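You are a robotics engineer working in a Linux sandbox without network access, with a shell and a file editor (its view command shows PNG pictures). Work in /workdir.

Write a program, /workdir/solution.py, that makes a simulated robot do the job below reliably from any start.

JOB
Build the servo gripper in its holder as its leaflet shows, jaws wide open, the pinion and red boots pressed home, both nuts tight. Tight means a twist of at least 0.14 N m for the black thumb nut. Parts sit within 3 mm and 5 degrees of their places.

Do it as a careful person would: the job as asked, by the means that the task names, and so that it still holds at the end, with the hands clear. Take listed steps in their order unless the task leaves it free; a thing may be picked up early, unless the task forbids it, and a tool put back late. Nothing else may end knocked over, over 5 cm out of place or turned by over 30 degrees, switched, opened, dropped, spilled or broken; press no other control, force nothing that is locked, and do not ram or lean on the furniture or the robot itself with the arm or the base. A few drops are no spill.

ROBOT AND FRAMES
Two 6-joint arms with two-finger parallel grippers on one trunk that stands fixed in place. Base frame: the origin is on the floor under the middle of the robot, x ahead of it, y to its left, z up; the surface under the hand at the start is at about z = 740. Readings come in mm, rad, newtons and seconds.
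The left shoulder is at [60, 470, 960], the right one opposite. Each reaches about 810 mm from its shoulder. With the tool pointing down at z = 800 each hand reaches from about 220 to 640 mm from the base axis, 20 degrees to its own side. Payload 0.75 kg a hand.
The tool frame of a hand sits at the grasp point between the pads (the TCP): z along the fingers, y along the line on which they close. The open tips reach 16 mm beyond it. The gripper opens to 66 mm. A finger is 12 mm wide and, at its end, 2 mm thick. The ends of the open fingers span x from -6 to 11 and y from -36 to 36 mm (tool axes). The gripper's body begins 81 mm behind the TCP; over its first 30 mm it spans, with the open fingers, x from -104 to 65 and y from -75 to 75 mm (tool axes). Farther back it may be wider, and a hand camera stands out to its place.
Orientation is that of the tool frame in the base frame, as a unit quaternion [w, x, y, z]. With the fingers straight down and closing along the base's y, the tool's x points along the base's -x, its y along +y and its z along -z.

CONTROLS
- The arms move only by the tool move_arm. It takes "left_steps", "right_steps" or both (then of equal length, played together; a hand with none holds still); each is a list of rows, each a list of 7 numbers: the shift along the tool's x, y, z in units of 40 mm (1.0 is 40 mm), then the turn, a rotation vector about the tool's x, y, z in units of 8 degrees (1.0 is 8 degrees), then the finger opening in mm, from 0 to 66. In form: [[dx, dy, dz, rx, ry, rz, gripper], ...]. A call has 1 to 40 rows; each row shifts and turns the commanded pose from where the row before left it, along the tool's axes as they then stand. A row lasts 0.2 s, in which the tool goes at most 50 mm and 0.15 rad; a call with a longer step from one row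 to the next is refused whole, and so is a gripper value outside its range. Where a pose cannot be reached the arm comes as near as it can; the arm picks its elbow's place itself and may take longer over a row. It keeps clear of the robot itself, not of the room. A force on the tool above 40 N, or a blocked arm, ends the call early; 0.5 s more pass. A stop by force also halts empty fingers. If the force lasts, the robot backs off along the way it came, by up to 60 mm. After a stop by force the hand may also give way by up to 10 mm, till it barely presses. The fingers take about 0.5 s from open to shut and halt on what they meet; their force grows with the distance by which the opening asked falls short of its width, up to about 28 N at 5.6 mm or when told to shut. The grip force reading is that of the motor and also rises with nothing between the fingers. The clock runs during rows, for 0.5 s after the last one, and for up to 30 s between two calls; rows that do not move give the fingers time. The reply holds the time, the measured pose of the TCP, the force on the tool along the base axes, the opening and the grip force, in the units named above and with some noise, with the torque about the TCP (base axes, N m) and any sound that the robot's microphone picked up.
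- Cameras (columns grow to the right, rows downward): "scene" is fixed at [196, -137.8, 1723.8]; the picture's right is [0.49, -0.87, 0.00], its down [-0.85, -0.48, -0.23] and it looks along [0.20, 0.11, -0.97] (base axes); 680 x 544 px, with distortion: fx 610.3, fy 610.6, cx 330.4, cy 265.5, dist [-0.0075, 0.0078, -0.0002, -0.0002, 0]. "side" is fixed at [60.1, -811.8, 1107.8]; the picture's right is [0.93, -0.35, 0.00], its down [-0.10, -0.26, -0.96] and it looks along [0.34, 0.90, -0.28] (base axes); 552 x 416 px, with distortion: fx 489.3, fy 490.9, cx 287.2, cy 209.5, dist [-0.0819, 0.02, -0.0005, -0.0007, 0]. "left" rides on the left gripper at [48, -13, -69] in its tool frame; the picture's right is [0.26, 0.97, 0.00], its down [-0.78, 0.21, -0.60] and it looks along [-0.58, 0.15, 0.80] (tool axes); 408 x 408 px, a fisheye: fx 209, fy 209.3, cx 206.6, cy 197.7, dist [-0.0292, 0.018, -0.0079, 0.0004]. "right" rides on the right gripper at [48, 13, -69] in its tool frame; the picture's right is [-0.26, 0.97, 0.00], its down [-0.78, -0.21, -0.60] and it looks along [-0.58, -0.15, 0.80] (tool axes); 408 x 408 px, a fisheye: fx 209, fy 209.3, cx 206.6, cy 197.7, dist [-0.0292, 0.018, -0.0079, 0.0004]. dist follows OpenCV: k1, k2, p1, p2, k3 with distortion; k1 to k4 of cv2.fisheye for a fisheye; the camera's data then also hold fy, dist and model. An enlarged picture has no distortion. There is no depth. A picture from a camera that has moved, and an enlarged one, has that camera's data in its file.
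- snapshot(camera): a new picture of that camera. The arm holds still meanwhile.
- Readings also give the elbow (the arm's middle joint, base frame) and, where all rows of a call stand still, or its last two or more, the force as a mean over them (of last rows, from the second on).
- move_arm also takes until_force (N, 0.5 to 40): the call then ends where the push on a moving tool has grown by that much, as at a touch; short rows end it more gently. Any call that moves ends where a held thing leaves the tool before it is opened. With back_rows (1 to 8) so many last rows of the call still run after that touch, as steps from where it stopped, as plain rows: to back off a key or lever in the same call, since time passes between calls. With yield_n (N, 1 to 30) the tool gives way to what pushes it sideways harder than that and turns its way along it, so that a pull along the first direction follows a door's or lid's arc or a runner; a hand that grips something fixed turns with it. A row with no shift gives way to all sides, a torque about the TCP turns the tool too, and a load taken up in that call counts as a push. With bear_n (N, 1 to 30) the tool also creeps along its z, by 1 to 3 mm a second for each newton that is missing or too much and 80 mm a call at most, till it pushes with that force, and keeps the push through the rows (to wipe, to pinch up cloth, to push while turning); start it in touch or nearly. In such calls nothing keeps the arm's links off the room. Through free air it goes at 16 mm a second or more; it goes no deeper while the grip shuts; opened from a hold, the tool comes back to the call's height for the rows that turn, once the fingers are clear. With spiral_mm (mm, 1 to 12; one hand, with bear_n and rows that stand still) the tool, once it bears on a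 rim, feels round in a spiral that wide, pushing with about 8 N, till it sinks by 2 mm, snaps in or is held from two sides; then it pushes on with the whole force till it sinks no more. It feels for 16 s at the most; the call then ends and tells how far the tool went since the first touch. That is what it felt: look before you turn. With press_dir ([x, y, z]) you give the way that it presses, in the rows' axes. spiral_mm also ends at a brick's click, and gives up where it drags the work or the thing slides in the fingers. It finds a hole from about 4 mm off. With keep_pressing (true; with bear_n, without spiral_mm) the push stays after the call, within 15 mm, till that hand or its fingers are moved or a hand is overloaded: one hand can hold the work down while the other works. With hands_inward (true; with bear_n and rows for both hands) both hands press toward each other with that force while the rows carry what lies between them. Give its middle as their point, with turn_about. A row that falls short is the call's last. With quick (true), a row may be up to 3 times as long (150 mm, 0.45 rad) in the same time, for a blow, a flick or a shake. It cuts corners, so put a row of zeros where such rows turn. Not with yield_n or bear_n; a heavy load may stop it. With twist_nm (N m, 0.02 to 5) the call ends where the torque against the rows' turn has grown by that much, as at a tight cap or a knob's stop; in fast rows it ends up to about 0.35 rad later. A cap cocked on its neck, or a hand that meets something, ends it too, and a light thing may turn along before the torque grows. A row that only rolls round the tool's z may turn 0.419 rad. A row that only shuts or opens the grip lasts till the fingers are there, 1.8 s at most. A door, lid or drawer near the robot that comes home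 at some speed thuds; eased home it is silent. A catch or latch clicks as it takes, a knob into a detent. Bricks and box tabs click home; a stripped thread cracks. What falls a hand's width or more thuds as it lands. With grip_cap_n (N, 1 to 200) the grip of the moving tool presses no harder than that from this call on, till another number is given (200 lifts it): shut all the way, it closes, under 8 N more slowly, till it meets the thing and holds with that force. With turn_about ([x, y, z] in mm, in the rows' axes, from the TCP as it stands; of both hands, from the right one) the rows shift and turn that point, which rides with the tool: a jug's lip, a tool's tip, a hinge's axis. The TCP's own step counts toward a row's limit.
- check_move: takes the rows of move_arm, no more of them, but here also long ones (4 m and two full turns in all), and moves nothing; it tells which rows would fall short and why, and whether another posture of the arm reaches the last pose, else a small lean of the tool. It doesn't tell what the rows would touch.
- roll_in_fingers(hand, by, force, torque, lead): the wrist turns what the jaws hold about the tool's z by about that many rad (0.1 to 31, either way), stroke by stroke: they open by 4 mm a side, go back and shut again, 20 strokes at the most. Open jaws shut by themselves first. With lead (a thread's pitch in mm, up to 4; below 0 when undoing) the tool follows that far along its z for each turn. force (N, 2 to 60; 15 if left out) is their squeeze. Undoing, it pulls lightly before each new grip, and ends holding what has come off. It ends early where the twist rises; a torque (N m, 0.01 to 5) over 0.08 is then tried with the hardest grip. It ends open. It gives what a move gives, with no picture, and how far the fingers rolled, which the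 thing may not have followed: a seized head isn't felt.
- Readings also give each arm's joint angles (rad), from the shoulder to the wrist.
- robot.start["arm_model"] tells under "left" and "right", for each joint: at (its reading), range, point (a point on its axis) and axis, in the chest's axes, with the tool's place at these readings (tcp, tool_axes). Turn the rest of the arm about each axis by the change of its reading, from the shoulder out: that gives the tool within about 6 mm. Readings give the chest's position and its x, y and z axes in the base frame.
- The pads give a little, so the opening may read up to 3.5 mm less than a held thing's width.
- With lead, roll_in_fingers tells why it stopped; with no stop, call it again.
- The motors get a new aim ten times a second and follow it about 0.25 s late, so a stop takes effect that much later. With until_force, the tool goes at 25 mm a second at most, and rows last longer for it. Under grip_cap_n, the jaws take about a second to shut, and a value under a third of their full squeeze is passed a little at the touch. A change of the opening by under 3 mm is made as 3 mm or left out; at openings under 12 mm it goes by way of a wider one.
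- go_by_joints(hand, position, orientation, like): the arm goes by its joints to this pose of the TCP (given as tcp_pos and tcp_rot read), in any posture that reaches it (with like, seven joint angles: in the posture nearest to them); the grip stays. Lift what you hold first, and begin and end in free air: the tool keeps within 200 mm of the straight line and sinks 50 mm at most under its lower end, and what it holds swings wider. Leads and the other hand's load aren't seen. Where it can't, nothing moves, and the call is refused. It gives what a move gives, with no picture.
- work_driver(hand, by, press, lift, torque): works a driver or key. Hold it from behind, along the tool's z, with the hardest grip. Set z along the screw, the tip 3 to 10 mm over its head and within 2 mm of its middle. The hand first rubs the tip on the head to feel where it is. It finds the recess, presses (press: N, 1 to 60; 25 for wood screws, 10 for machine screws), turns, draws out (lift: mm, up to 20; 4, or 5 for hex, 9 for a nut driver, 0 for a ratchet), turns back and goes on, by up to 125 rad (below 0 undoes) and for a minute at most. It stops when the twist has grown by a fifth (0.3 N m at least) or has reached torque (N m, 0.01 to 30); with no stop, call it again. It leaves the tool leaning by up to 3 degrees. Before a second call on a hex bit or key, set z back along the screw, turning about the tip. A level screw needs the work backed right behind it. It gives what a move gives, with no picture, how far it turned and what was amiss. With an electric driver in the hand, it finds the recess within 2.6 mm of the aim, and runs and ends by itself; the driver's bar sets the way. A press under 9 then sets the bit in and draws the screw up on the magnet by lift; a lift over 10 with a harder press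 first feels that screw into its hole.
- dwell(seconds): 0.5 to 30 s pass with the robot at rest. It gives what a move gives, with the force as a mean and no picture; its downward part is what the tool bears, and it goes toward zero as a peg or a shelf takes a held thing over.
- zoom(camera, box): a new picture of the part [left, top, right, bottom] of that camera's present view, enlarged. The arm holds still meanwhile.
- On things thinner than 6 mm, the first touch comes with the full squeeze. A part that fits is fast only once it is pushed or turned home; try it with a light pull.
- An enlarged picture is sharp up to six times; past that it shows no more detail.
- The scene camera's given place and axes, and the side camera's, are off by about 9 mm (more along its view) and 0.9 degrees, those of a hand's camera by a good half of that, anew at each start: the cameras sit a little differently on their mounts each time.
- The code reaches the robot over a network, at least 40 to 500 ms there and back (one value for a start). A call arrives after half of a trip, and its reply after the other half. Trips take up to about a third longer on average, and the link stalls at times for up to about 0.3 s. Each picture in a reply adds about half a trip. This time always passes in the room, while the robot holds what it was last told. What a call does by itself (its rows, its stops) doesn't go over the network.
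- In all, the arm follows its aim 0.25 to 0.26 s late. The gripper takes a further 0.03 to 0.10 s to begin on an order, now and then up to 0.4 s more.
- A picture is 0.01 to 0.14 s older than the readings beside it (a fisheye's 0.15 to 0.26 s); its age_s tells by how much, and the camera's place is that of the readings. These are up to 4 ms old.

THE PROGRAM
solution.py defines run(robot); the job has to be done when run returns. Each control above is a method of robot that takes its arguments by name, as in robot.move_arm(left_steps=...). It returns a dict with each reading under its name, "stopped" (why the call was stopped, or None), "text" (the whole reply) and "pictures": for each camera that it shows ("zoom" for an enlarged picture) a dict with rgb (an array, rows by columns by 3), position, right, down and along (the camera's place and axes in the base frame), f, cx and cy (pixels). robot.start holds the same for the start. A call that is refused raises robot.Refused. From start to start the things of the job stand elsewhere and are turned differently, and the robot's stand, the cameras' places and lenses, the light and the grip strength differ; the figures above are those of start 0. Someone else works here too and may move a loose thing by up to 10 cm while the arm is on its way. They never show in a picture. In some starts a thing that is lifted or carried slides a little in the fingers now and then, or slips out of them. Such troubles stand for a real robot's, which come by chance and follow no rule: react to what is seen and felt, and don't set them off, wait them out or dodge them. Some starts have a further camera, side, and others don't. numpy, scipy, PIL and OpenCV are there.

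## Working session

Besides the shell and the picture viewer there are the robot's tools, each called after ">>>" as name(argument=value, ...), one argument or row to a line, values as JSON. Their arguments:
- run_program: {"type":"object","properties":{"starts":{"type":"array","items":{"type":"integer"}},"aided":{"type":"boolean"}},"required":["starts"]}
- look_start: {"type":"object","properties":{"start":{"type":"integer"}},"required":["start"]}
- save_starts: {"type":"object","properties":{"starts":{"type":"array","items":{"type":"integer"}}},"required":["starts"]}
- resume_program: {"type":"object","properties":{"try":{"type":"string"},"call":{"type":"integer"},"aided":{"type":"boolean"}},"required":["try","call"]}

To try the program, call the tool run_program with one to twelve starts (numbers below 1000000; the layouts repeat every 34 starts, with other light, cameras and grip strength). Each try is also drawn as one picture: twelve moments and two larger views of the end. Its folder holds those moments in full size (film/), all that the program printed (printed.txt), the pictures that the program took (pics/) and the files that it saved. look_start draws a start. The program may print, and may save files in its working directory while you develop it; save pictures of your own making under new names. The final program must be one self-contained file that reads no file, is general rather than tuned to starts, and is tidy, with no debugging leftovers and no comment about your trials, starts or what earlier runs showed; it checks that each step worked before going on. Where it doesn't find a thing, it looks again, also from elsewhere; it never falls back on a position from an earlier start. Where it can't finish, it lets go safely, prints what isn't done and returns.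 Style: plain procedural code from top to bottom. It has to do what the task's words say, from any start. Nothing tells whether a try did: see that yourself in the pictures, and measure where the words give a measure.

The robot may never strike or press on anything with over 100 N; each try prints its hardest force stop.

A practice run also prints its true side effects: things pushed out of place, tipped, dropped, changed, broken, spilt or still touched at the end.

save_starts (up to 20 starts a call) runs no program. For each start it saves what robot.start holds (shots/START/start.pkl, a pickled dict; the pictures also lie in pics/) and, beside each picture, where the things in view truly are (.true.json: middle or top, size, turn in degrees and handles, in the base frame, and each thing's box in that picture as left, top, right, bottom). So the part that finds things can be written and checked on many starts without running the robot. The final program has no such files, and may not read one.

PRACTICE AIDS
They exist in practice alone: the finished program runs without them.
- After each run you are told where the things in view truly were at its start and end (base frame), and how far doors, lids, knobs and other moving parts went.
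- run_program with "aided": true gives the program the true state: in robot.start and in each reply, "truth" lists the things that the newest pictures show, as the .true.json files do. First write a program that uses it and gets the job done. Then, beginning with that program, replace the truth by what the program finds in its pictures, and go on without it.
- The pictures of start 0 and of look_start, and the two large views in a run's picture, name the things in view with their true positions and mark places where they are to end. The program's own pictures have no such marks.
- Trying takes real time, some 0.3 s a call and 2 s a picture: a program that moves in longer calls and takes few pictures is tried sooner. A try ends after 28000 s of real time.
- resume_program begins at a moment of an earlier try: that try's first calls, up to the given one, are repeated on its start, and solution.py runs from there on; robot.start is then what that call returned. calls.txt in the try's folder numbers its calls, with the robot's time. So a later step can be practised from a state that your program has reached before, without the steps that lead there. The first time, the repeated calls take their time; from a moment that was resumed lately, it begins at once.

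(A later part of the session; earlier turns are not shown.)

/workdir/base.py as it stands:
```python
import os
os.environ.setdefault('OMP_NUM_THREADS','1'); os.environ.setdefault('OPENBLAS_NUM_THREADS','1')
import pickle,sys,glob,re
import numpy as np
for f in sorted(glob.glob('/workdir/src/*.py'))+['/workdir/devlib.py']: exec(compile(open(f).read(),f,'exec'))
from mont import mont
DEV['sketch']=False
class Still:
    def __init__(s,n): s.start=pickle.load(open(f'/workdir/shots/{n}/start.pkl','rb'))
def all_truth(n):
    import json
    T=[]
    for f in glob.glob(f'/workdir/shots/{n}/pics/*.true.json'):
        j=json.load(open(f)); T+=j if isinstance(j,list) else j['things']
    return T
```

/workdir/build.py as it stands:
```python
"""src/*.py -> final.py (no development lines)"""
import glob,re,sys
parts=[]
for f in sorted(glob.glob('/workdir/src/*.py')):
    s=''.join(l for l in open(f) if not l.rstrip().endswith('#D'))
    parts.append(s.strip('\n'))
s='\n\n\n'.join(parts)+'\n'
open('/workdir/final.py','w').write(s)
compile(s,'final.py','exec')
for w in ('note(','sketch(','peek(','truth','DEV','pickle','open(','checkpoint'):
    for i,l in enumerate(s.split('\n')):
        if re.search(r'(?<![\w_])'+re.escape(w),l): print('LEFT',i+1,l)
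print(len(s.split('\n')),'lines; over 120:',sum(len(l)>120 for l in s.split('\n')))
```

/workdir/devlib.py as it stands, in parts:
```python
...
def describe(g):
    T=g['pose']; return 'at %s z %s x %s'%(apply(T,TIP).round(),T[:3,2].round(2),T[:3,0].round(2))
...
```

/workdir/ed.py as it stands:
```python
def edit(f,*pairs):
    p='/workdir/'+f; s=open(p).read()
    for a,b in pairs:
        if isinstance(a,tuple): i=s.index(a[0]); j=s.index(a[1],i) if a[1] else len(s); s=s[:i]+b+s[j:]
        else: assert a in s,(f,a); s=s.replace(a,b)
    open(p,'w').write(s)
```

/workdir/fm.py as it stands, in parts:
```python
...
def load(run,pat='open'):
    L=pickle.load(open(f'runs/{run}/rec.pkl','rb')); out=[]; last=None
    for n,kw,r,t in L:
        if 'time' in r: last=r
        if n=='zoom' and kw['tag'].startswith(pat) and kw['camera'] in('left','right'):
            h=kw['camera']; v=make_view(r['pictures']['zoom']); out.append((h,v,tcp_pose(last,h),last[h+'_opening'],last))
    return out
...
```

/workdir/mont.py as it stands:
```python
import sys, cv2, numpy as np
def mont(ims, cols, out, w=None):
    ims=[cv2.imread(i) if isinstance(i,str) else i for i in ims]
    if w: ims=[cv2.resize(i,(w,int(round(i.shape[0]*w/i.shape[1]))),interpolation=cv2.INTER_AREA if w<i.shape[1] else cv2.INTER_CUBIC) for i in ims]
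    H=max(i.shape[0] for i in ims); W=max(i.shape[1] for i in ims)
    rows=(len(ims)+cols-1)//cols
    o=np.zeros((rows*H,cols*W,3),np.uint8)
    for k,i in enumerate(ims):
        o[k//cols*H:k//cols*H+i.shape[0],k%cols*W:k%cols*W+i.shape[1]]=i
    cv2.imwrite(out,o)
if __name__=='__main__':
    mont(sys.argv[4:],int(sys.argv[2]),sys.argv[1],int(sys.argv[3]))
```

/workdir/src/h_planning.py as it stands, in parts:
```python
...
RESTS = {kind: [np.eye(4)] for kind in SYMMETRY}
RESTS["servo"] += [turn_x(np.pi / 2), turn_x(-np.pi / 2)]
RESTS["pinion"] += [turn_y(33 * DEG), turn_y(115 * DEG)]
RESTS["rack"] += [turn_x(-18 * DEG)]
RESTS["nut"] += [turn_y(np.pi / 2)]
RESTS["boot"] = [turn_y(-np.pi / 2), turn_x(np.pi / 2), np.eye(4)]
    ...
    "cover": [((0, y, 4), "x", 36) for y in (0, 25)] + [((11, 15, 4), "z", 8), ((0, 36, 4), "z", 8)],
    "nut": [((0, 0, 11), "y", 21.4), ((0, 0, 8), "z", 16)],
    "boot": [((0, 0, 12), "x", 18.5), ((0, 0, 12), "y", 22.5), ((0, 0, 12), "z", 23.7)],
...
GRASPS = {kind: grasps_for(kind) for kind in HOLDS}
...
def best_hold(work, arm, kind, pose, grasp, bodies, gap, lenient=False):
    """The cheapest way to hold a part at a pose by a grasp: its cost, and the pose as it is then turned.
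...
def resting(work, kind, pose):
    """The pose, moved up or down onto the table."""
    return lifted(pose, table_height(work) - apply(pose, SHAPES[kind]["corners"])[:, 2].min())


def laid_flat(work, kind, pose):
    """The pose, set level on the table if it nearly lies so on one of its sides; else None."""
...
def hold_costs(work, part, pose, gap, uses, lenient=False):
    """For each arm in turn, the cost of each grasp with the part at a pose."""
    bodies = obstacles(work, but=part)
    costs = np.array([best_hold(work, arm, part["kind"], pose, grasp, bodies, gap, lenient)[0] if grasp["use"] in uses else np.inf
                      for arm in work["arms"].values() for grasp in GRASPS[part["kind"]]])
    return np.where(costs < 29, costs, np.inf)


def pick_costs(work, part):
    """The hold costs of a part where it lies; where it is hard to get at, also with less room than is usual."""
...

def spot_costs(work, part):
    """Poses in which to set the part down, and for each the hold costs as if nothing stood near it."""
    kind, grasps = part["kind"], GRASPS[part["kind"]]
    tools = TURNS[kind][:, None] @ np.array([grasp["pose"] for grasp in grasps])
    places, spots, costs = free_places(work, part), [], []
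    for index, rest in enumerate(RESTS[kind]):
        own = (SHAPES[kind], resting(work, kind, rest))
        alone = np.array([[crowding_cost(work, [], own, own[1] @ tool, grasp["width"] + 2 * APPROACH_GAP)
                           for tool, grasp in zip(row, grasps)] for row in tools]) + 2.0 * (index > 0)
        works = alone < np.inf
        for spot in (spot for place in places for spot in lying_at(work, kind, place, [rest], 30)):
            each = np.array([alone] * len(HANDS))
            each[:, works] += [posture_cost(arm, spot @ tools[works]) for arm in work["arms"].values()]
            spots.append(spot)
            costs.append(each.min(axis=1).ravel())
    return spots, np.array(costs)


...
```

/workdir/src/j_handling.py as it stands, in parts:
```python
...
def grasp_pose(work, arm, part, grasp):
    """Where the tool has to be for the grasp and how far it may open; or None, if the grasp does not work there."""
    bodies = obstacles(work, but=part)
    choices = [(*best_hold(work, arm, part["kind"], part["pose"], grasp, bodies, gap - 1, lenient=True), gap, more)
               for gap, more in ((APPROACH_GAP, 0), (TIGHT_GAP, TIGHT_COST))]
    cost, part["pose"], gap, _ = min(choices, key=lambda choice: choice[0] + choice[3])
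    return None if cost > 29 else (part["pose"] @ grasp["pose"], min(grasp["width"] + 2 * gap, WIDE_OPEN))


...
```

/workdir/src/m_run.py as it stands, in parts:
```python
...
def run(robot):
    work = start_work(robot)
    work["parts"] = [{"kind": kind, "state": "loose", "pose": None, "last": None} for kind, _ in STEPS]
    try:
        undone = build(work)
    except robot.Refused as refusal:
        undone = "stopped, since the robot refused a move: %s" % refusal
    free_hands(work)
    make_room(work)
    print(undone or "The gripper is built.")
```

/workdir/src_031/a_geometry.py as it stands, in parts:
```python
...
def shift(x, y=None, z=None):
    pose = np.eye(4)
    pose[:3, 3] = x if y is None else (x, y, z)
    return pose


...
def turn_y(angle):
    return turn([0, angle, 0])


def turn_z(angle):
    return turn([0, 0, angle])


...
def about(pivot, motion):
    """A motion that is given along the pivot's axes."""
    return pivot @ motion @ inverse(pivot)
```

```bash
cd /workdir; python3 - <<'E'
from ed import edit
edit('src/m_run.py',('''"last": None} for kind, _ in STEPS]''','''"last": None, "height": 6.0} for kind, _ in STEPS]'''))
edit('src/h_planning.py',('RESTS["nut"] += [turn_y(np.pi / 2)]','RESTS["nut"] += [turn_y(105 * DEG)]'))
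edit('src/j_handling.py',('''    choices = [(*best_hold(work, arm, part["kind"], part["pose"], grasp, bodies, gap - 1, lenient=True), gap, more)
               for gap, more in ((APPROACH_GAP, 0), (TIGHT_GAP, TIGHT_COST))]
''','''    choices = [(*best_hold(work, arm, part["kind"], part["pose"], grasp, bodies, gap - less, lenient=True), gap, more)
               for gap, more in ((APPROACH_GAP, 0), (TIGHT_GAP, TIGHT_COST)) for less in (0, 1)]
'''))
E
cat >> t69.py <<'E'
work=pickle.load(open('runs/031_start12/state_448.pkl','rb')); work['failed']=[]
part=[p for p in work['parts'] if p['kind']=='rack' and p['state']=='loose'][0]; print(part['pose'].round(2))
c=pick_costs(work,part); H=list(itertools.product(work['arms'].values(),GRASPS['rack']))
ok=[(round(g['pose'][2,2],2),round(x,1),g['use'],describe(g)) for x,(a,g) in zip(c,H) if x<30]; print(*sorted(ok)[:6],sep='\n')
E
python3 t69.py | sed 's/array//g' | tail -18
```

```text
0 0 plan pinion part 0.9 seat 0.4 direct inf best 21.1 right move at [2. 0. 9.] z [0.87 0. 0.5 ] x [-0.5 0. 0.87] (2, ([329.5, -35.5, 755.7, 59.3, 102.8, -37.8]))
0 0 plan pinion part 0.0 seat 0.4 direct inf best 11.5 right move at [2. 0. 8.] z [0.98 0. -0.17] x [-0.17 0. -0.98] (1, ([338.3, -50.7, 742.4, -34.4, 19.9, 116.1]))
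0 0 plan pinion part 0.0 seat 0.4 direct 0.4 best 0.4 right build at [0. 0. 18.] z [0.42 0. -0.91] x [-0.91 0. -0.42] None
1.9010372161865234
0 0 plan nut part 0.0 seat 0.2 direct inf best inf left build at [0. 0. 8.] z [0. 0. -1.] x [-1. 0. -0.] None
1.0143489837646484
0 0 plan nut part inf seat 0.1 direct inf best inf left build at [0. 0. 8.] z [0. 0. -1.] x [-1. 0. -0.] None
0.5475804805755615
[[  0.08  -0.28   0.96 346.32]
 [ -1.    -0.02   0.08 -58.36]
 [ -0.    -0.96  -0.28 760.12]
 [  0.     0.     0.     1.  ]]
(np.float64(0.0), np.float64(2.7), 'move', 'at [ 0.  2. 25.] z [0. 1. 0.] x [ 0.  0. -1.]')
(np.float64(0.17), np.float64(0.0), 'move', 'at [ 0.  2. 42.] z [0.   0.98 0.17] x [ 0.    0.17 -0.98]')
(np.float64(0.34), np.float64(0.1), 'move', 'at [ 0.  2. 43.] z [0.   0.94 0.34] x [ 0.    0.34 -0.94]')
(np.float64(0.34), np.float64(1.5), 'move', 'at [ 0.  2. 43.] z [0.   0.94 0.34] x [-0.   -0.34  0.94]')
(np.float64(0.5), np.float64(0.0), 'move', 'at [ 0.  2. 43.] z [0.   0.87 0.5 ] x [ 0.    0.5  -0.87]')
(np.float64(0.5), np.float64(0.3), 'move', 'at [ 0.  2. 43.] z [0.   0.87 0.5 ] x [-0.   -0.5   0.87]')
```

```bash
cd /workdir; python3 - <<'E'
from ed import edit
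edit('src/h_planning.py',('''RESTS["pinion"] += [turn_y(33 * DEG), turn_y(115 * DEG)]''','''RESTS["pinion"] += [turn_y(33 * DEG)]'''),
('"nut": [((0, 0, 11), "y", 21.4)','"nut": [((0, 0, 10), "y", 21.4)'),
('''    for index, rest in enumerate(RESTS[kind]):
''','''    for index, rest in enumerate(rests_for(work, part)):
'''),
('''def spot_costs(''','''def rests_for(work, part):
    """The ways to set a part down: those of its kind, and as it lies."""
    flat, rests = laid_flat(work, part["kind"], part["pose"]), RESTS[part["kind"]]
    if flat is None or any(flat[2, :3] @ rest[2, :3] > 0.99 for rest in rests):
        return rests
    return [*rests, shift(-flat[:3, 3]) @ flat]


def spot_costs('''))
E
python3 t69.py | sed 's/array//g' | head -24
```

```text
{'servo': 414, 'plate': 305, 'pinion': 194, 'rack': 884, 'cover': 520, 'nut': 174, 'boot': 684}
0 0 plan rack part 0.0 seat 0.4 direct inf best 18.3 right move at [0. 2. 43.] z [0. 0.87 0.5 ] x [0. 0.5 -0.87] (2, ([286.2, -17.9, 760.3, -96.8, 50.9, -38.2]))
1.3102786540985107
0 0 plan rack part 0.0 seat 0.2 direct inf best 9.7 right build at [0. 0. 41.] z [-0. -0.91 -0.42] x [-0. 0.42 -0.91] (1, ([325.3, 52.7, 740.7, 0. , 0. , -150. ]))
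1.2470085620880127
0 0 plan pinion part 0.0 seat 0.4 direct inf best 14.4 left move at [-2. 0. 8.] z [-0.98 0. -0.17] x [0.17 0. -0.98] (1, ([335. , -143.4, 742.3, 25.9, 25.9, -87.3]))
0 0 plan pinion part 0.0 seat 0.4 direct 0.4 best 0.4 right build at [0. 0. 18.] z [0.42 0. -0.91] x [-0.91 0. -0.42] None
1.2710041999816895
0 0 plan pinion part 1.3 seat 0.4 direct inf best 22.5 right move at [-1. 0. 10.] z [-0.5 0. 0.87] x [-0.87 0. -0.5 ] (2, ([313.6, -81.5, 755.7, 63.7, 102. , -25.4]))
0 0 plan pinion part 0.0 seat 0.4 direct inf best 12.0 right move at [-2. 0. 7.] z [-0.94 0. -0.34] x [-0.34 0. 0.94] (1, ([323.3, -35.7, 742.3, -34.4, 19.9, 116.1]))
0 0 plan pinion part 0.0 seat 0.4 direct 0.4 best 0.4 right build at [0. 0. 18.] z [0.42 0. -0.91] x [-0.91 0. -0.42] None
1.288421869277954
0 0 plan pinion part 0.9 seat 0.4 direct inf best 21.7 right move at [2. 0. 9.] z [0.87 0. 0.5 ] x [-0.5 0. 0.87] (2, ([326.1, -39.2, 755.8, 22.7, 118.3, -27. ]))
0 0 plan pinion part 0.0 seat 0.4 direct inf best 12.9 right move at [2. 0. 8.] z [0.98 0. -0.17] x [-0.17 0. -0.98] (1, ([338.3, -50.7, 742.4, -34.4, 19.9, 116.1]))
0 0 plan pinion part 0.0 seat 0.4 direct 0.4 best 0.4 right build at [0. 0. 18.] z [0.42 0. -0.91] x [-0.91 0. -0.42] None
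1.9287173748016357
0 0 plan nut part 0.0 seat 0.2 direct inf best inf left build at [0. 0. 8.] z [0. 0. -1.] x [-1. 0. -0.] None
1.4094045162200928
0 0 plan nut part 0.7 seat 0.1 direct inf best inf left build at [0. 0. 8.] z [0. 0. -1.] x [-1. 0. -0.] None
1.209357500076294
[[  0.08  -0.28   0.96 346.32]
 [ -1.    -0.02   0.08 -58.36]
 [ -0.    -0.96  -0.28 760.12]
 [  0.     0.     0.     1.  ]]
```

```bash
cd /workdir; python3 - <<'E'
from ed import edit
edit('src/h_planning.py',('RESTS["nut"] += [turn_y(105 * DEG)]','RESTS["nut"] += [turn_y(55 * DEG), turn_y(105 * DEG)]'))
E
python3 t69.py | sed 's/array//g' | grep "plan nut"; cat src/l_nuts.py
```

```text
0 0 plan nut part 0.0 seat 0.2 direct inf best inf left build at [0. 0. 8.] z [0. 0. -1.] x [-1. 0. -0.] None
0 0 plan nut part 0.7 seat 0.1 direct inf best inf left build at [0. 0. 8.] z [0. 0. -1.] x [-1. 0. -0.] None
# ---------------------------------------------------------------------------
# Running a nut down. The studs lie too far off for a hand that points straight
# down, so the leaning hand swings about the stud's axis, stroke by stroke.
# ---------------------------------------------------------------------------

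PITCH, STROKE_GAP, TIGHT_TWIST = 1.0, 4.5, 0.14
STROKE_ANGLES = -np.arange(144) * 2.5 * DEG
POST_EDGES = block(-6, 6, -8, 8, 28, 49.5)["edges"][::2, :3]

# Grasps for the strokes. The high ones keep the fingers farther from the jaws' posts.
STROKE_GRASPS = (grasps_in(np.eye(4), [(0, 0, 8, 0, 21.4, 0)], np.arange(0, 56, 5))
                 + grasps_in(np.eye(4), [(2, 0, 10, 0, 21.4, 1.0)], np.arange(25, 51, 2.5)))


def post_room(work, tools, width):
    """For each pose of the tool, how far its fingers stay from the jaws' posts, shut and open."""
    posts = np.vstack([apply(holder_pose(work) @ part["seat"], POST_EDGES) for part in work["parts"]
                       if part["kind"] == "rack" and part["state"] == "built"])
    points = (posts - tools[:, None, :3, 3]) @ tools[:, :3, :3]
    points[..., 1] = np.abs(points[..., 1])
    rooms = [depth_outside(FINGERS[1]["solids"], points.reshape(-1, 3) - [0, half, 0]).reshape(len(tools), -1).min(axis=1)
             for half in (width / 2 - 0.5, width / 2 + STROKE_GAP)]
    return np.minimum(*rooms)


def stroke_runs(work, arm, pose, grasp, room, reach=np.inf):
    """Over two clockwise turns of a nut's pose, the unbroken runs of angles at which the grasp works."""
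    nut = (SHAPES["nut"], pose)
    bodies = [body for body in obstacles(work) if body[0] is not nut[0] or np.linalg.norm((body[1] - pose)[:2, 3]) > 10]
    tools = np.array([pose @ turn_z(angle) @ grasp["pose"] for angle in STROKE_ANGLES])
    works = (posture_cost(arm, tools) < 6) & (post_room(work, tools, grasp["width"]) > room)
    works &= np.linalg.norm(wrist_of(arm, tools), axis=1) < reach
    for k in np.nonzero(works[::2])[0] * 2:
        works[k:k + 2] &= crowding_cost(work, bodies, nut, tools[k], grasp["width"] + 2 * STROKE_GAP) < 6
    joints, runs = joints_for(arm, tools), [[]]
    for turns, k in itertools.product((0, 1), range(len(tools))):
        if not works[k] or np.abs(joints[k] - joints[k - 1]).max() > 0.13:
            runs.append([])
        if works[k]:
            runs[-1].append(STROKE_ANGLES[k] - 2 * np.pi * turns)
    return runs


def stroke_range(work, arm, pose, grasp, room, reach=np.inf):
    return np.array(max(stroke_runs(work, arm, pose, grasp, room, reach), key=len))


def in_rows(angles):
    """A run of angles, thinned out to one for each row."""
    return np.linspace(angles[0], angles[-1], (len(angles) + 1) // 3 + 1)


def best_stroke(work, pose):
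    """The arm, the grasp and the angles for the widest strokes, up to half a turn; None if there is no room for any."""
    for room, reach, enough in ((3.5, 590, 12), (2.5, 592, 10), (1.2, 593, 7), (0.5, 595, 5), (0.5, np.inf, 3)):
        choices = [(arm, grasp, stroke_range(work, arm, pose, grasp, room, reach)) for arm in work["arms"].values() for grasp in STROKE_GRASPS]
        choices = [choice for choice in choices if len(choice[2]) > enough]
        note(room, sorted([(len(r) * 2.5 - 2.5, a["hand"][0], round(np.arccos(-g["pose"][2, 2]) / DEG, 1), round(apply(g["pose"], TIP)[0])) for a, g, r in choices])[::-1][:6])  #D
        if choices:
            arm, grasp, angles = max(choices, key=lambda choice: np.log(min(len(choice[2]), 85)) - 0.2 * choice[1]["cost"])
            return arm, grasp, in_rows(angles[max(len(angles) - 73, 0) // 2:][:73])
    return None


def stroke_path(arm, pose, grasp, angles):
    """Joint angles for the hand to follow the nut through these turns, down its thread."""
    return np.array([reachable_joints(arm, lifted(pose, (angle - angles[0]) * PITCH / (2 * np.pi)) @ turn_z(angle) @ grasp["pose"])
                     for angle in angles])


def start_thread(work, arm, seat):
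    """Turn the nut that has just been set on its stud as far as the hand goes."""
    pose = holder_pose(work) @ lifted(seat, seat_miss(work, arm, seat)[2] - 3)
    angles = in_rows(np.append(0.0, stroke_runs(work, arm, lifted(pose, 3), arm["grasp"], 2.0)[0][1:85]))
    note("start thread", angles[[0, -1]] / DEG, truth("nut"))  #D
    follow(work, arm, stroke_path(arm, pose, {"pose": inverse(arm["in hand"])}, angles))
    note("started", arm["force"].round(), arm["torque"], truth("nut"))  #D


def feel_stroke(work, arm, path, step, idle=None):
    """Follow a stroke so many rows at a time. Gives the twist after each piece, and whether the nut was firm.

    It is firm when the twist exceeds that of the idle stroke, or when the fingers walk off it.
    """
    twists = []
    for first in range(1, len(path), step):
        piece = path[first:first + step]
        stopped = follow(work, arm, piece)
        twists.append(arm["torque"][2])
        walked = np.linalg.norm(miss(work, arm, tool_pose(arm, piece[-1]))[0][:2])
        note("  piece", "%.2f idle %.2f walked %.1f" % (twists[-1], -9 if idle is None else idle[len(twists) - 1], walked), arm["opening"], arm["force"].round(), [t[1] for t in truth("nut")], [t[3][0] for t in truth("nut")], [t[0][1] for t in truth("rack")])  #D
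        if idle is not None and (stopped or walked > 4 or twists[-1] - idle[len(twists) - 1] > TIGHT_TWIST):
            return twists, True
    return twists, False


def tighten(work, part, firm_strokes):
    """Turn a nut down till so many strokes in a row have found it firm. Tells whether it is tight on its seat."""
    stroke = best_stroke(work, holder_pose(work) @ part["seat"])
    if stroke is None:
        return False
    arm, grasp, angles = stroke
    opening, drop = grasp["width"] + 2 * STROKE_GAP, (angles[0] - angles[-1]) * PITCH / (2 * np.pi)

    def nut_pose(height):
        return holder_pose(work) @ lifted(part["seat"], height)

    def tool_at(height, angle):
        return nut_pose(height) @ turn_z(angle) @ grasp["pose"]

    make_room(work, arm)
    travel(work, arm, tool_at(34, angles[0]), opening)
    look_at_housing(work, arm["hand"])
    height = part["height"]
    note("tighten", arm["hand"], describe(grasp), angles[[0, -1]] / DEG, height)  #D
    sink(work, arm, tool_at(height, angles[0]), (12, 4, 0))
    idle, firm, turned = None, 0, 0.0
    while firm < firm_strokes and turned < part["height"] + 3.5:
        if not any(settle(work, arm, tool_at(height, angles[0]), ()) for _ in range(3)):
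            break
        near_seat = height < 2.0
        if near_seat and idle is None:
            idle = feel_stroke(work, arm, stroke_path(arm, nut_pose(height), grasp, angles), 4)[0]
            reached = len(angles) - 1
        else:
            arm["bound"] = True
            if not -4.5 < grip(work, arm, "nut") - grasp["width"] < 1.5:
                break
            level = height - miss(work, arm, tool_at(height, angles[0]))[0][2] - 1.5
            path = stroke_path(arm, nut_pose(level), grasp, angles)
            twists, is_firm = feel_stroke(work, arm, path, 4 if near_seat else len(path), idle)
            reached = min(4 * len(twists), len(angles) - 1) if near_seat else len(angles) - 1
            firm = firm + 1 if is_firm else 0
            turned += drop * max(reached / (len(angles) - 1), 0.3)
            height = max(height - drop * reached / (len(angles) - 1), 0)
            set_grip(work, arm, opening)
            arm["bound"] = False
        if firm < firm_strokes:
            if np.abs(miss(work, arm, tool_at(height, angles[reached]))[0][:2]).max() > 2.5:
                nudge(work, arm, tool_at(height, angles[reached]))
            follow(work, arm, stroke_path(arm, nut_pose(height), grasp, angles)[reached - 1::-1])
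            note("back", miss(work, arm, tool_at(height, angles[0]))[0].round(1), arm["force"].round(), [t[1] for t in truth("nut")])  #D
    let_go(work, arm, grasp["width"] + 1)
    housing_touched(work)
    off = look_at_seated(work, arm["hand"], part)
    peek(work, "tightened")  #D
    part["height"] = height if off is None else max(off[2], 0)
    if not is_seated("nut", off) and firm < firm_strokes:
        lose(part)
    return firm >= firm_strokes and part["height"] < 2.5
```

```bash
cd /workdir; cat > t70.py <<'E'
from base import *
f,n='031_start16',730
work,part,guesses,views,tumbled=pickle.load(open('runs/%s/dbg/cross_%d.pkl'%(f,n),'rb')); work['failed']=[]
part=[p for p in work['parts'] if p['kind']==part['kind'] and p['pose'] is None][0]
H=list(itertools.product(work['arms'].values(),GRASPS['nut']))
for t in(180,105,90,55,0):
    part['pose']=resting(work,'nut',shift(330,0,750)@turn_y(t*DEG))
    c=np.min([hold_costs(work,part,about(shift(330,0,0),turn_z(a*DEG))@part['pose'],APPROACH_GAP,('build','move')) for a in range(0,360,30)],axis=0)
    print(t,sorted({(int(round(np.degrees(np.arccos(-g['pose'][2,2])))),g['use'][0],round(g['width']),'+' if g['pose'][2,0]>0 else '-') for x,(a,g) in zip(c,H) if x<30}))
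E
python3 t70.py
```

```text
180 [(170, 'm', 21, '+'), (170, 'm', 21, '-'), (180, 'm', 21, '-')]
105 [(55, 'b', 21, '+'), (60, 'b', 21, '+'), (60, 'm', 21, '+'), (65, 'b', 21, '+'), (65, 'b', 21, '-'), (70, 'b', 21, '+'), (70, 'b', 21, '-'), (70, 'm', 21, '+'), (70, 'm', 21, '-'), (80, 'm', 21, '+'), (80, 'm', 21, '-'), (90, 'm', 16, '+'), (90, 'm', 16, '-'), (90, 'm', 21, '+'), (90, 'm', 21, '-'), (100, 'm', 21, '+'), (100, 'm', 21, '-'), (110, 'm', 21, '+'), (110, 'm', 21, '-'), (120, 'm', 21, '+'), (120, 'm', 21, '-'), (130, 'm', 21, '+'), (130, 'm', 21, '-'), (140, 'm', 21, '+'), (140, 'm', 21, '-'), (150, 'm', 21, '-')]
90 [(40, 'b', 21, '+'), (45, 'b', 21, '+'), (50, 'b', 21, '+'), (50, 'b', 21, '-'), (50, 'm', 21, '+'), (50, 'm', 21, '-'), (55, 'b', 21, '+'), (55, 'b', 21, '-'), (60, 'b', 21, '+'), (60, 'b', 21, '-'), (60, 'm', 21, '+'), (60, 'm', 21, '-'), (65, 'b', 21, '+'), (65, 'b', 21, '-'), (70, 'b', 21, '+'), (70, 'b', 21, '-'), (70, 'm', 21, '+'), (70, 'm', 21, '-'), (80, 'm', 21, '+'), (80, 'm', 21, '-'), (90, 'm', 16, '+'), (90, 'm', 16, '-'), (90, 'm', 21, '+'), (90, 'm', 21, '-'), (100, 'm', 21, '+'), (100, 'm', 21, '-'), (110, 'm', 21, '+'), (110, 'm', 21, '-'), (120, 'm', 21, '+'), (120, 'm', 21, '-'), (130, 'm', 21, '+'), (130, 'm', 21, '-')]
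55 [(5, 'b', 21, '+'), (10, 'b', 21, '+'), (10, 'm', 21, '+'), (15, 'b', 21, '+'), (15, 'b', 21, '-'), (20, 'b', 21, '+'), (20, 'b', 21, '-'), (20, 'm', 21, '+'), (20, 'm', 21, '-'), (25, 'b', 21, '+'), (25, 'b', 21, '-'), (30, 'b', 21, '+'), (30, 'b', 21, '-'), (30, 'm', 21, '+'), (30, 'm', 21, '-'), (35, 'b', 21, '+'), (35, 'b', 21, '-'), (40, 'b', 21, '+'), (40, 'b', 21, '-'), (40, 'm', 21, '+'), (40, 'm', 21, '-'), (45, 'b', 21, '+'), (45, 'b', 21, '-'), (50, 'b', 21, '+'), (50, 'b', 21, '-'), (50, 'm', 21, '+'), (50, 'm', 21, '-'), (55, 'b', 21, '+'), (55, 'b', 21, '-'), (60, 'b', 21, '+'), (60, 'b', 21, '-'), (60, 'm', 21, '+'), (60, 'm', 21, '-'), (65, 'b', 21, '+'), (65, 'b', 21, '-'), (70, 'b', 21, '+'), (70, 'b', 21, '-'), (70, 'm', 21, '+'), (70, 'm', 21, '-'), (80, 'm', 21, '+'), (80, 'm', 21, '-'), (90, 'm', 21, '+'), (90, 'm', 21, '-'), (100, 'm', 21, '-')]
0 [(0, 'b', 21, '+'), (0, 'b', 21, '-'), (0, 'm', 21, '+'), (0, 'm', 21, '-'), (5, 'b', 21, '+'), (5, 'b', 21, '-'), (10, 'b', 21, '+'), (10, 'b', 21, '-'), (10, 'm', 21, '+'), (10, 'm', 21, '-'), (15, 'b', 21, '+'), (15, 'b', 21, '-'), (20, 'b', 21, '+'), (20, 'b', 21, '-'), (20, 'm', 21, '+'), (20, 'm', 21, '-'), (25, 'b', 21, '+'), (25, 'b', 21, '-'), (30, 'b', 21, '+'), (30, 'b', 21, '-'), (30, 'm', 21, '+'), (30, 'm', 21, '-'), (35, 'b', 21, '+'), (35, 'b', 21, '-'), (40, 'b', 21, '+'), (40, 'b', 21, '-'), (40, 'm', 21, '+'), (40, 'm', 21, '-'), (45, 'b', 21, '-'), (50, 'b', 21, '-')]
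```

```bash
cd /workdir; python3 - <<'E'
from ed import edit
edit('src/h_planning.py',('"nut": [((0, 0, 10), "y", 21.4)','"nut": [((0, 0, 11), "y", 21.4), ((0, 0, 1.3), "y", 13.5)'))
E
python3 t70.py | head -1; python3 t69.py | sed 's/array//g' | grep "plan nut"; awk '$1>=1085 && $1<=1185' runs/031_start16/log.txt | grep -v "SURVEY\|later\|fixtures\| aim \|sink\|refine" | sed 's/array//g'| cut -c1-170 | head -50
```

```text
180 [(170, 'm', 14, '+'), (170, 'm', 14, '-'), (180, 'm', 14, '-'), (180, 'm', 21, '-')]
0 0 plan nut part 0.0 seat 0.2 direct inf best inf left build at [0. 0. 8.] z [0. 0. -1.] x [-1. 0. -0.] None
0 0 plan nut part 0.4 seat 0.1 direct inf best inf left build at [0. 0. 8.] z [0. 0. -1.] x [-1. 0. -0.] None
1087 1844 in hand found 0.57 n 136 [-0.7 -0. -0.1 0.2 -0.4 -0.3]
1093 1851 peck (1.1, -1.1) 3.5 [0.7 -1.8 -1.1 -0.2 -0.7 -0.3] [-9. -3. 5.]
1094 1852 peck (1.1, -1.1) 6.0 [0.6 -1.7 -1.3 -0.1 -0.6 -0.3] [-6. -4. 7.]
1095 1858 peck (1.1, -1.1) None [0.8 0.2 -1.4 0.1 -0.6 -0.4] [-5. -2. 5.]
1099 1861 in hand found 0.58 n 137 [-0. -0. -0. -0. -0. 0.1]
1103 1865 peck (-1.1, 1.1) 3.5 [-1.4 1.4 -1.1 -0.2 1.6 -0.9] [-7. -3. 6.]
1104 1867 peck (-1.1, 1.1) 6.0 [-1.7 1.8 -1.4 -0.5 1.8 -1. ] [-10. -4. 10.]
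1105 1872 peck (-1.1, 1.1) None [-1.3 4.4 -1.6 -0.3 2.1 -1.1] [-4. -2. 6.]
1109 1875 in hand found 0.59 n 138 [-0.1 0. -0. -0.1 -0.1 0.3]
1110 1875 BUILD FAILED boot held [([609.0, -259.0, 749.0], -62.0, 90, [740.0, 759.0]), ([540.0, -93.0, 857.0], -91.0, 171, [844.0, 870.0])]
1116 1889 in hand found 0.59 n 138 [0. 0. -0. -0. -0. 0.1]
1121 1896 opened [0.4 -0.7 -0.3] [-0. -0. -1.]
1124 1899 part boot True [-2.3 -1.6 0. 0. 0. -0.7]
1130 1909 part boot True [-0.7 -0.3 0. 0. 0. -0. ]
1130 1909 candidates nut [('0.63', ([595., -25.])), ('0.11', ([558., -96.])), ('0.07', ([511., -26.])), ('0.00', ([659., -242.]))]
1131 1909 examine nut True [('1.41', ([586.7, -28.9, 755.9, -19.2, 118.9, 15.1])), ('1.36', ([588.2, -31.5, 756.1, -45.8, 113. , 25.4])), ('1.35', ([600.2, -21.6, 757.6, 
1132 1918 TRAVEL SHORT None (([1.04, 3.17, 13.44]), ([0.02, -0.02, -0. ]))
1135 1922 cross nut 2 [('2.46', ([563.6, -42.7, 812.6, -19.1, 120.4, 11.7])), ('2.39', ([572.2, -38.1, 820.4, 154.4, 59.4, -28.5])), ('2.39', ([573.4, -41.2, 801.5, -12.1
1138 1928 built rack scene found 0.77 n 188 [-7.3 0.4 0.5 0.3 0.1 -0.2]
1138 1928 plan boot part 0.0 seat 0.6 direct 3.1 best 3.1 right build at [0. 0. 15.] z [0.91 0. -0.42] x [-0.42 0. -0.91] None
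1138 1928 plan boot part 0.3 seat 0.6 direct 6.0 best 6.0 right build at [0. 0. 15.] z [-0.91 0. -0.42] x [-0.42 0. 0.91] None
1139 1940 TRAVEL SHORT None (([-0.82, 4.81, 12.62]), ([0.03, -0.01, -0. ]))
1140 1940 part boot True [0.2 0.2 0. 0. 0. 0.1]
1142 1943 TEXT right hand out of reach, approached as far as the arm can: row 2 (row 2: the arm would meet the robot's body; short by 4.0 mm and 0.0 rad)
1143 1944 TEXT right hand out of reach, approached as far as the arm can: row 1 (row 1: the arm would meet the robot's body; short by 5.0 mm and 0.0 rad)
1144 1945 TEXT right hand out of reach, approached as far as the arm can: row 1 (row 1: the arm would meet the robot's body; short by 4.0 mm and 0.0 rad)
1145 1946 TEXT right hand out of reach, approached as far as the arm can: row 1 (row 1: the arm would meet the robot's body; short by 4.0 mm and 0.0 rad)
1145 1946 settle [-1.9 0.5 -18.6] [-0. -0. 7.]
1146 1947 TEXT right hand out of reach, approached as far as the arm can: row 1 (row 1: the arm would meet the robot's body; short by 5.0 mm and 0.0 rad)
1146 1947 settle [-2. 0.5 -18.6] [0. -1. 7.]
1147 1948 TEXT right hand out of reach, approached as far as the arm can: row 1 (row 1: the arm would meet the robot's body; short by 5.0 mm and 0.0 rad)
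1147 1948 settle [-2. 0.5 -18.5] [1. -0. 8.]
1148 1950 PICK FAILED boot [([609.0, -259.0, 749.0], -62.0, 90, [740.0, 759.0]), ([331.0, 1.0, 749.0], 179.0, 90, [740.0, 759.0])]
1153 1959 part nut False [-0.2 1.5 0.3 -0.8 -1. -1.8]
1153 1959 candidates boot [('0.74', ([334., -0.])), ('0.00', ([370., -47.])), ('0.00', ([340., 41.]))]
1154 1959 examine boot True [('1.94', ([320. , -4.1, 749.5, 70.9, 67. , 71. ])), ('1.90', ([320.1, -2. , 749.2, 127.1, -0.8, 126.8])), ('1.87', ([320.1, -2. , 749.2, 0.6,
1155 1968 TRAVEL SHORT None (([-1.66, 4.84, 11.93]), ([0.03, -0. , 0. ]))
1158 1972 cross boot 2 [('3.78', ([320.1, -1.6, 748.3, -126.1, 1.4, -128. ])), ('3.75', ([320.1, -1.6, 748.3, 1. , 89.2, 0.3])), ('3.61', ([320.6, -4.1, 746.4, 69.7, 68.2
1161 1979 built rack scene found 0.76 n 189 [0. 0.5 0.4 0.3 0.1 -0.2]
1161 1979 plan boot part 0.0 seat 0.6 direct 5.5 best 5.5 right build at [0. 0. 15.] z [-0.94 0. -0.34] x [-0.34 0. 0.94] None
1161 1979 plan boot part 0.3 seat 0.6 direct 6.0 best 6.0 right build at [0. 0. 15.] z [0.91 0. -0.42] x [0.42 0. 0.91] None
1162 1991 TRAVEL SHORT None (([-0.52, 3.75, 11.76]), ([0.02, -0.01, -0. ]))
1163 1991 part boot True [0. 0.3 0. 0. 0. -0. ]
1168 1996 part boot True [0. 0. 0. 0. 0. -0.1]
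1170 2000 gripped 18.0 22.5 [([609.0, -259.0, 749.0], -62.0, 90, [740.0, 759.0]), ([331.0, 1.0, 749.0], 96.0, 90, [740.0, 759.0])]
1170 2000 slip [-0.3 0.4 -0.7 -0.2 0.2 0.1]
1172 2002 in hand found 0.58 n 109 [0.1 -2.1 0.1 -0.2 -0.3 -0.3]
1176 2015 in hand found 0.58 n 110 [0. -0. 1.2 -0.2 -6.5 0.2]
1178 2015 built rack right found 0.52 n 239 [0.3 0.6 1.3 0.1 0.2 -0.3]
1180 2019 in hand found 0.59 n 110 [0. 0. -0. 0.1 0.1 0. ]
```

```bash
cd /workdir && ls && wc -l src/*.py && python3 build.py && (timeout 550 python3 fake.py 14 | tail -5)
```

```text
__pycache__
base.py
build.py
dev0.py
dev_solution.py
devlib.py
drv_full.py
ed.py
exp_nut.py
fake.py
final.py
fm.py
kin0.py
lay.py
lay2.py
lg.sh
lib0.py
meas.py
mont.py
pic.py
pics
plot.py
pm.py
rec.py
rect.py
replay.py
runs
shots
show.py
solution.py
src
src_026
src_027
src_028
src_029
src_031
start0
stat1.py
stress.py
t1.py
t10.py
t11.py
t12.py
t13.py
t14.py
t15.py
t16.py
t17.py
t18.py
t19.py
t2.py
t20.py
t21.py
t22.py
t23.py
t24.py
t25.py
t26.py
t27.py
t28.py
t29.py
t3.py
t30.py
t31.py
t32.py
t33.py
t4.py
t40.py
t41.py
t42.py
t43.py
t44.py
t45.py
t46.py
t47.py
t48.py
t49.py
t5.py
t50.py
t51.py
t52.py
t53.py
t54.py
t55.py
t56.py
t57.py
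t58.py
t59.py
t6.py
t60.py
t61.py
t62.py
t63.py
t64.py
t65.py
t66.py
t67.py
t68.py
t69.py
t7.py
t70.py
t8.py
t9.py
v
   102 src/a_geometry.py
   101 src/b_shapes.py
   133 src/c_models.py
   191 src/d_vision.py
    65 src/e_arm.py
   228 src/f_calibration.py
   293 src/g_motion.py
   309 src/h_planning.py
   412 src/i_survey.py
   202 src/j_handling.py
   308 src/k_steps.py
   150 src/l_nuts.py
   137 src/m_run.py
  2631 total
2588 lines; over 120: 51
The gripper is built.
```

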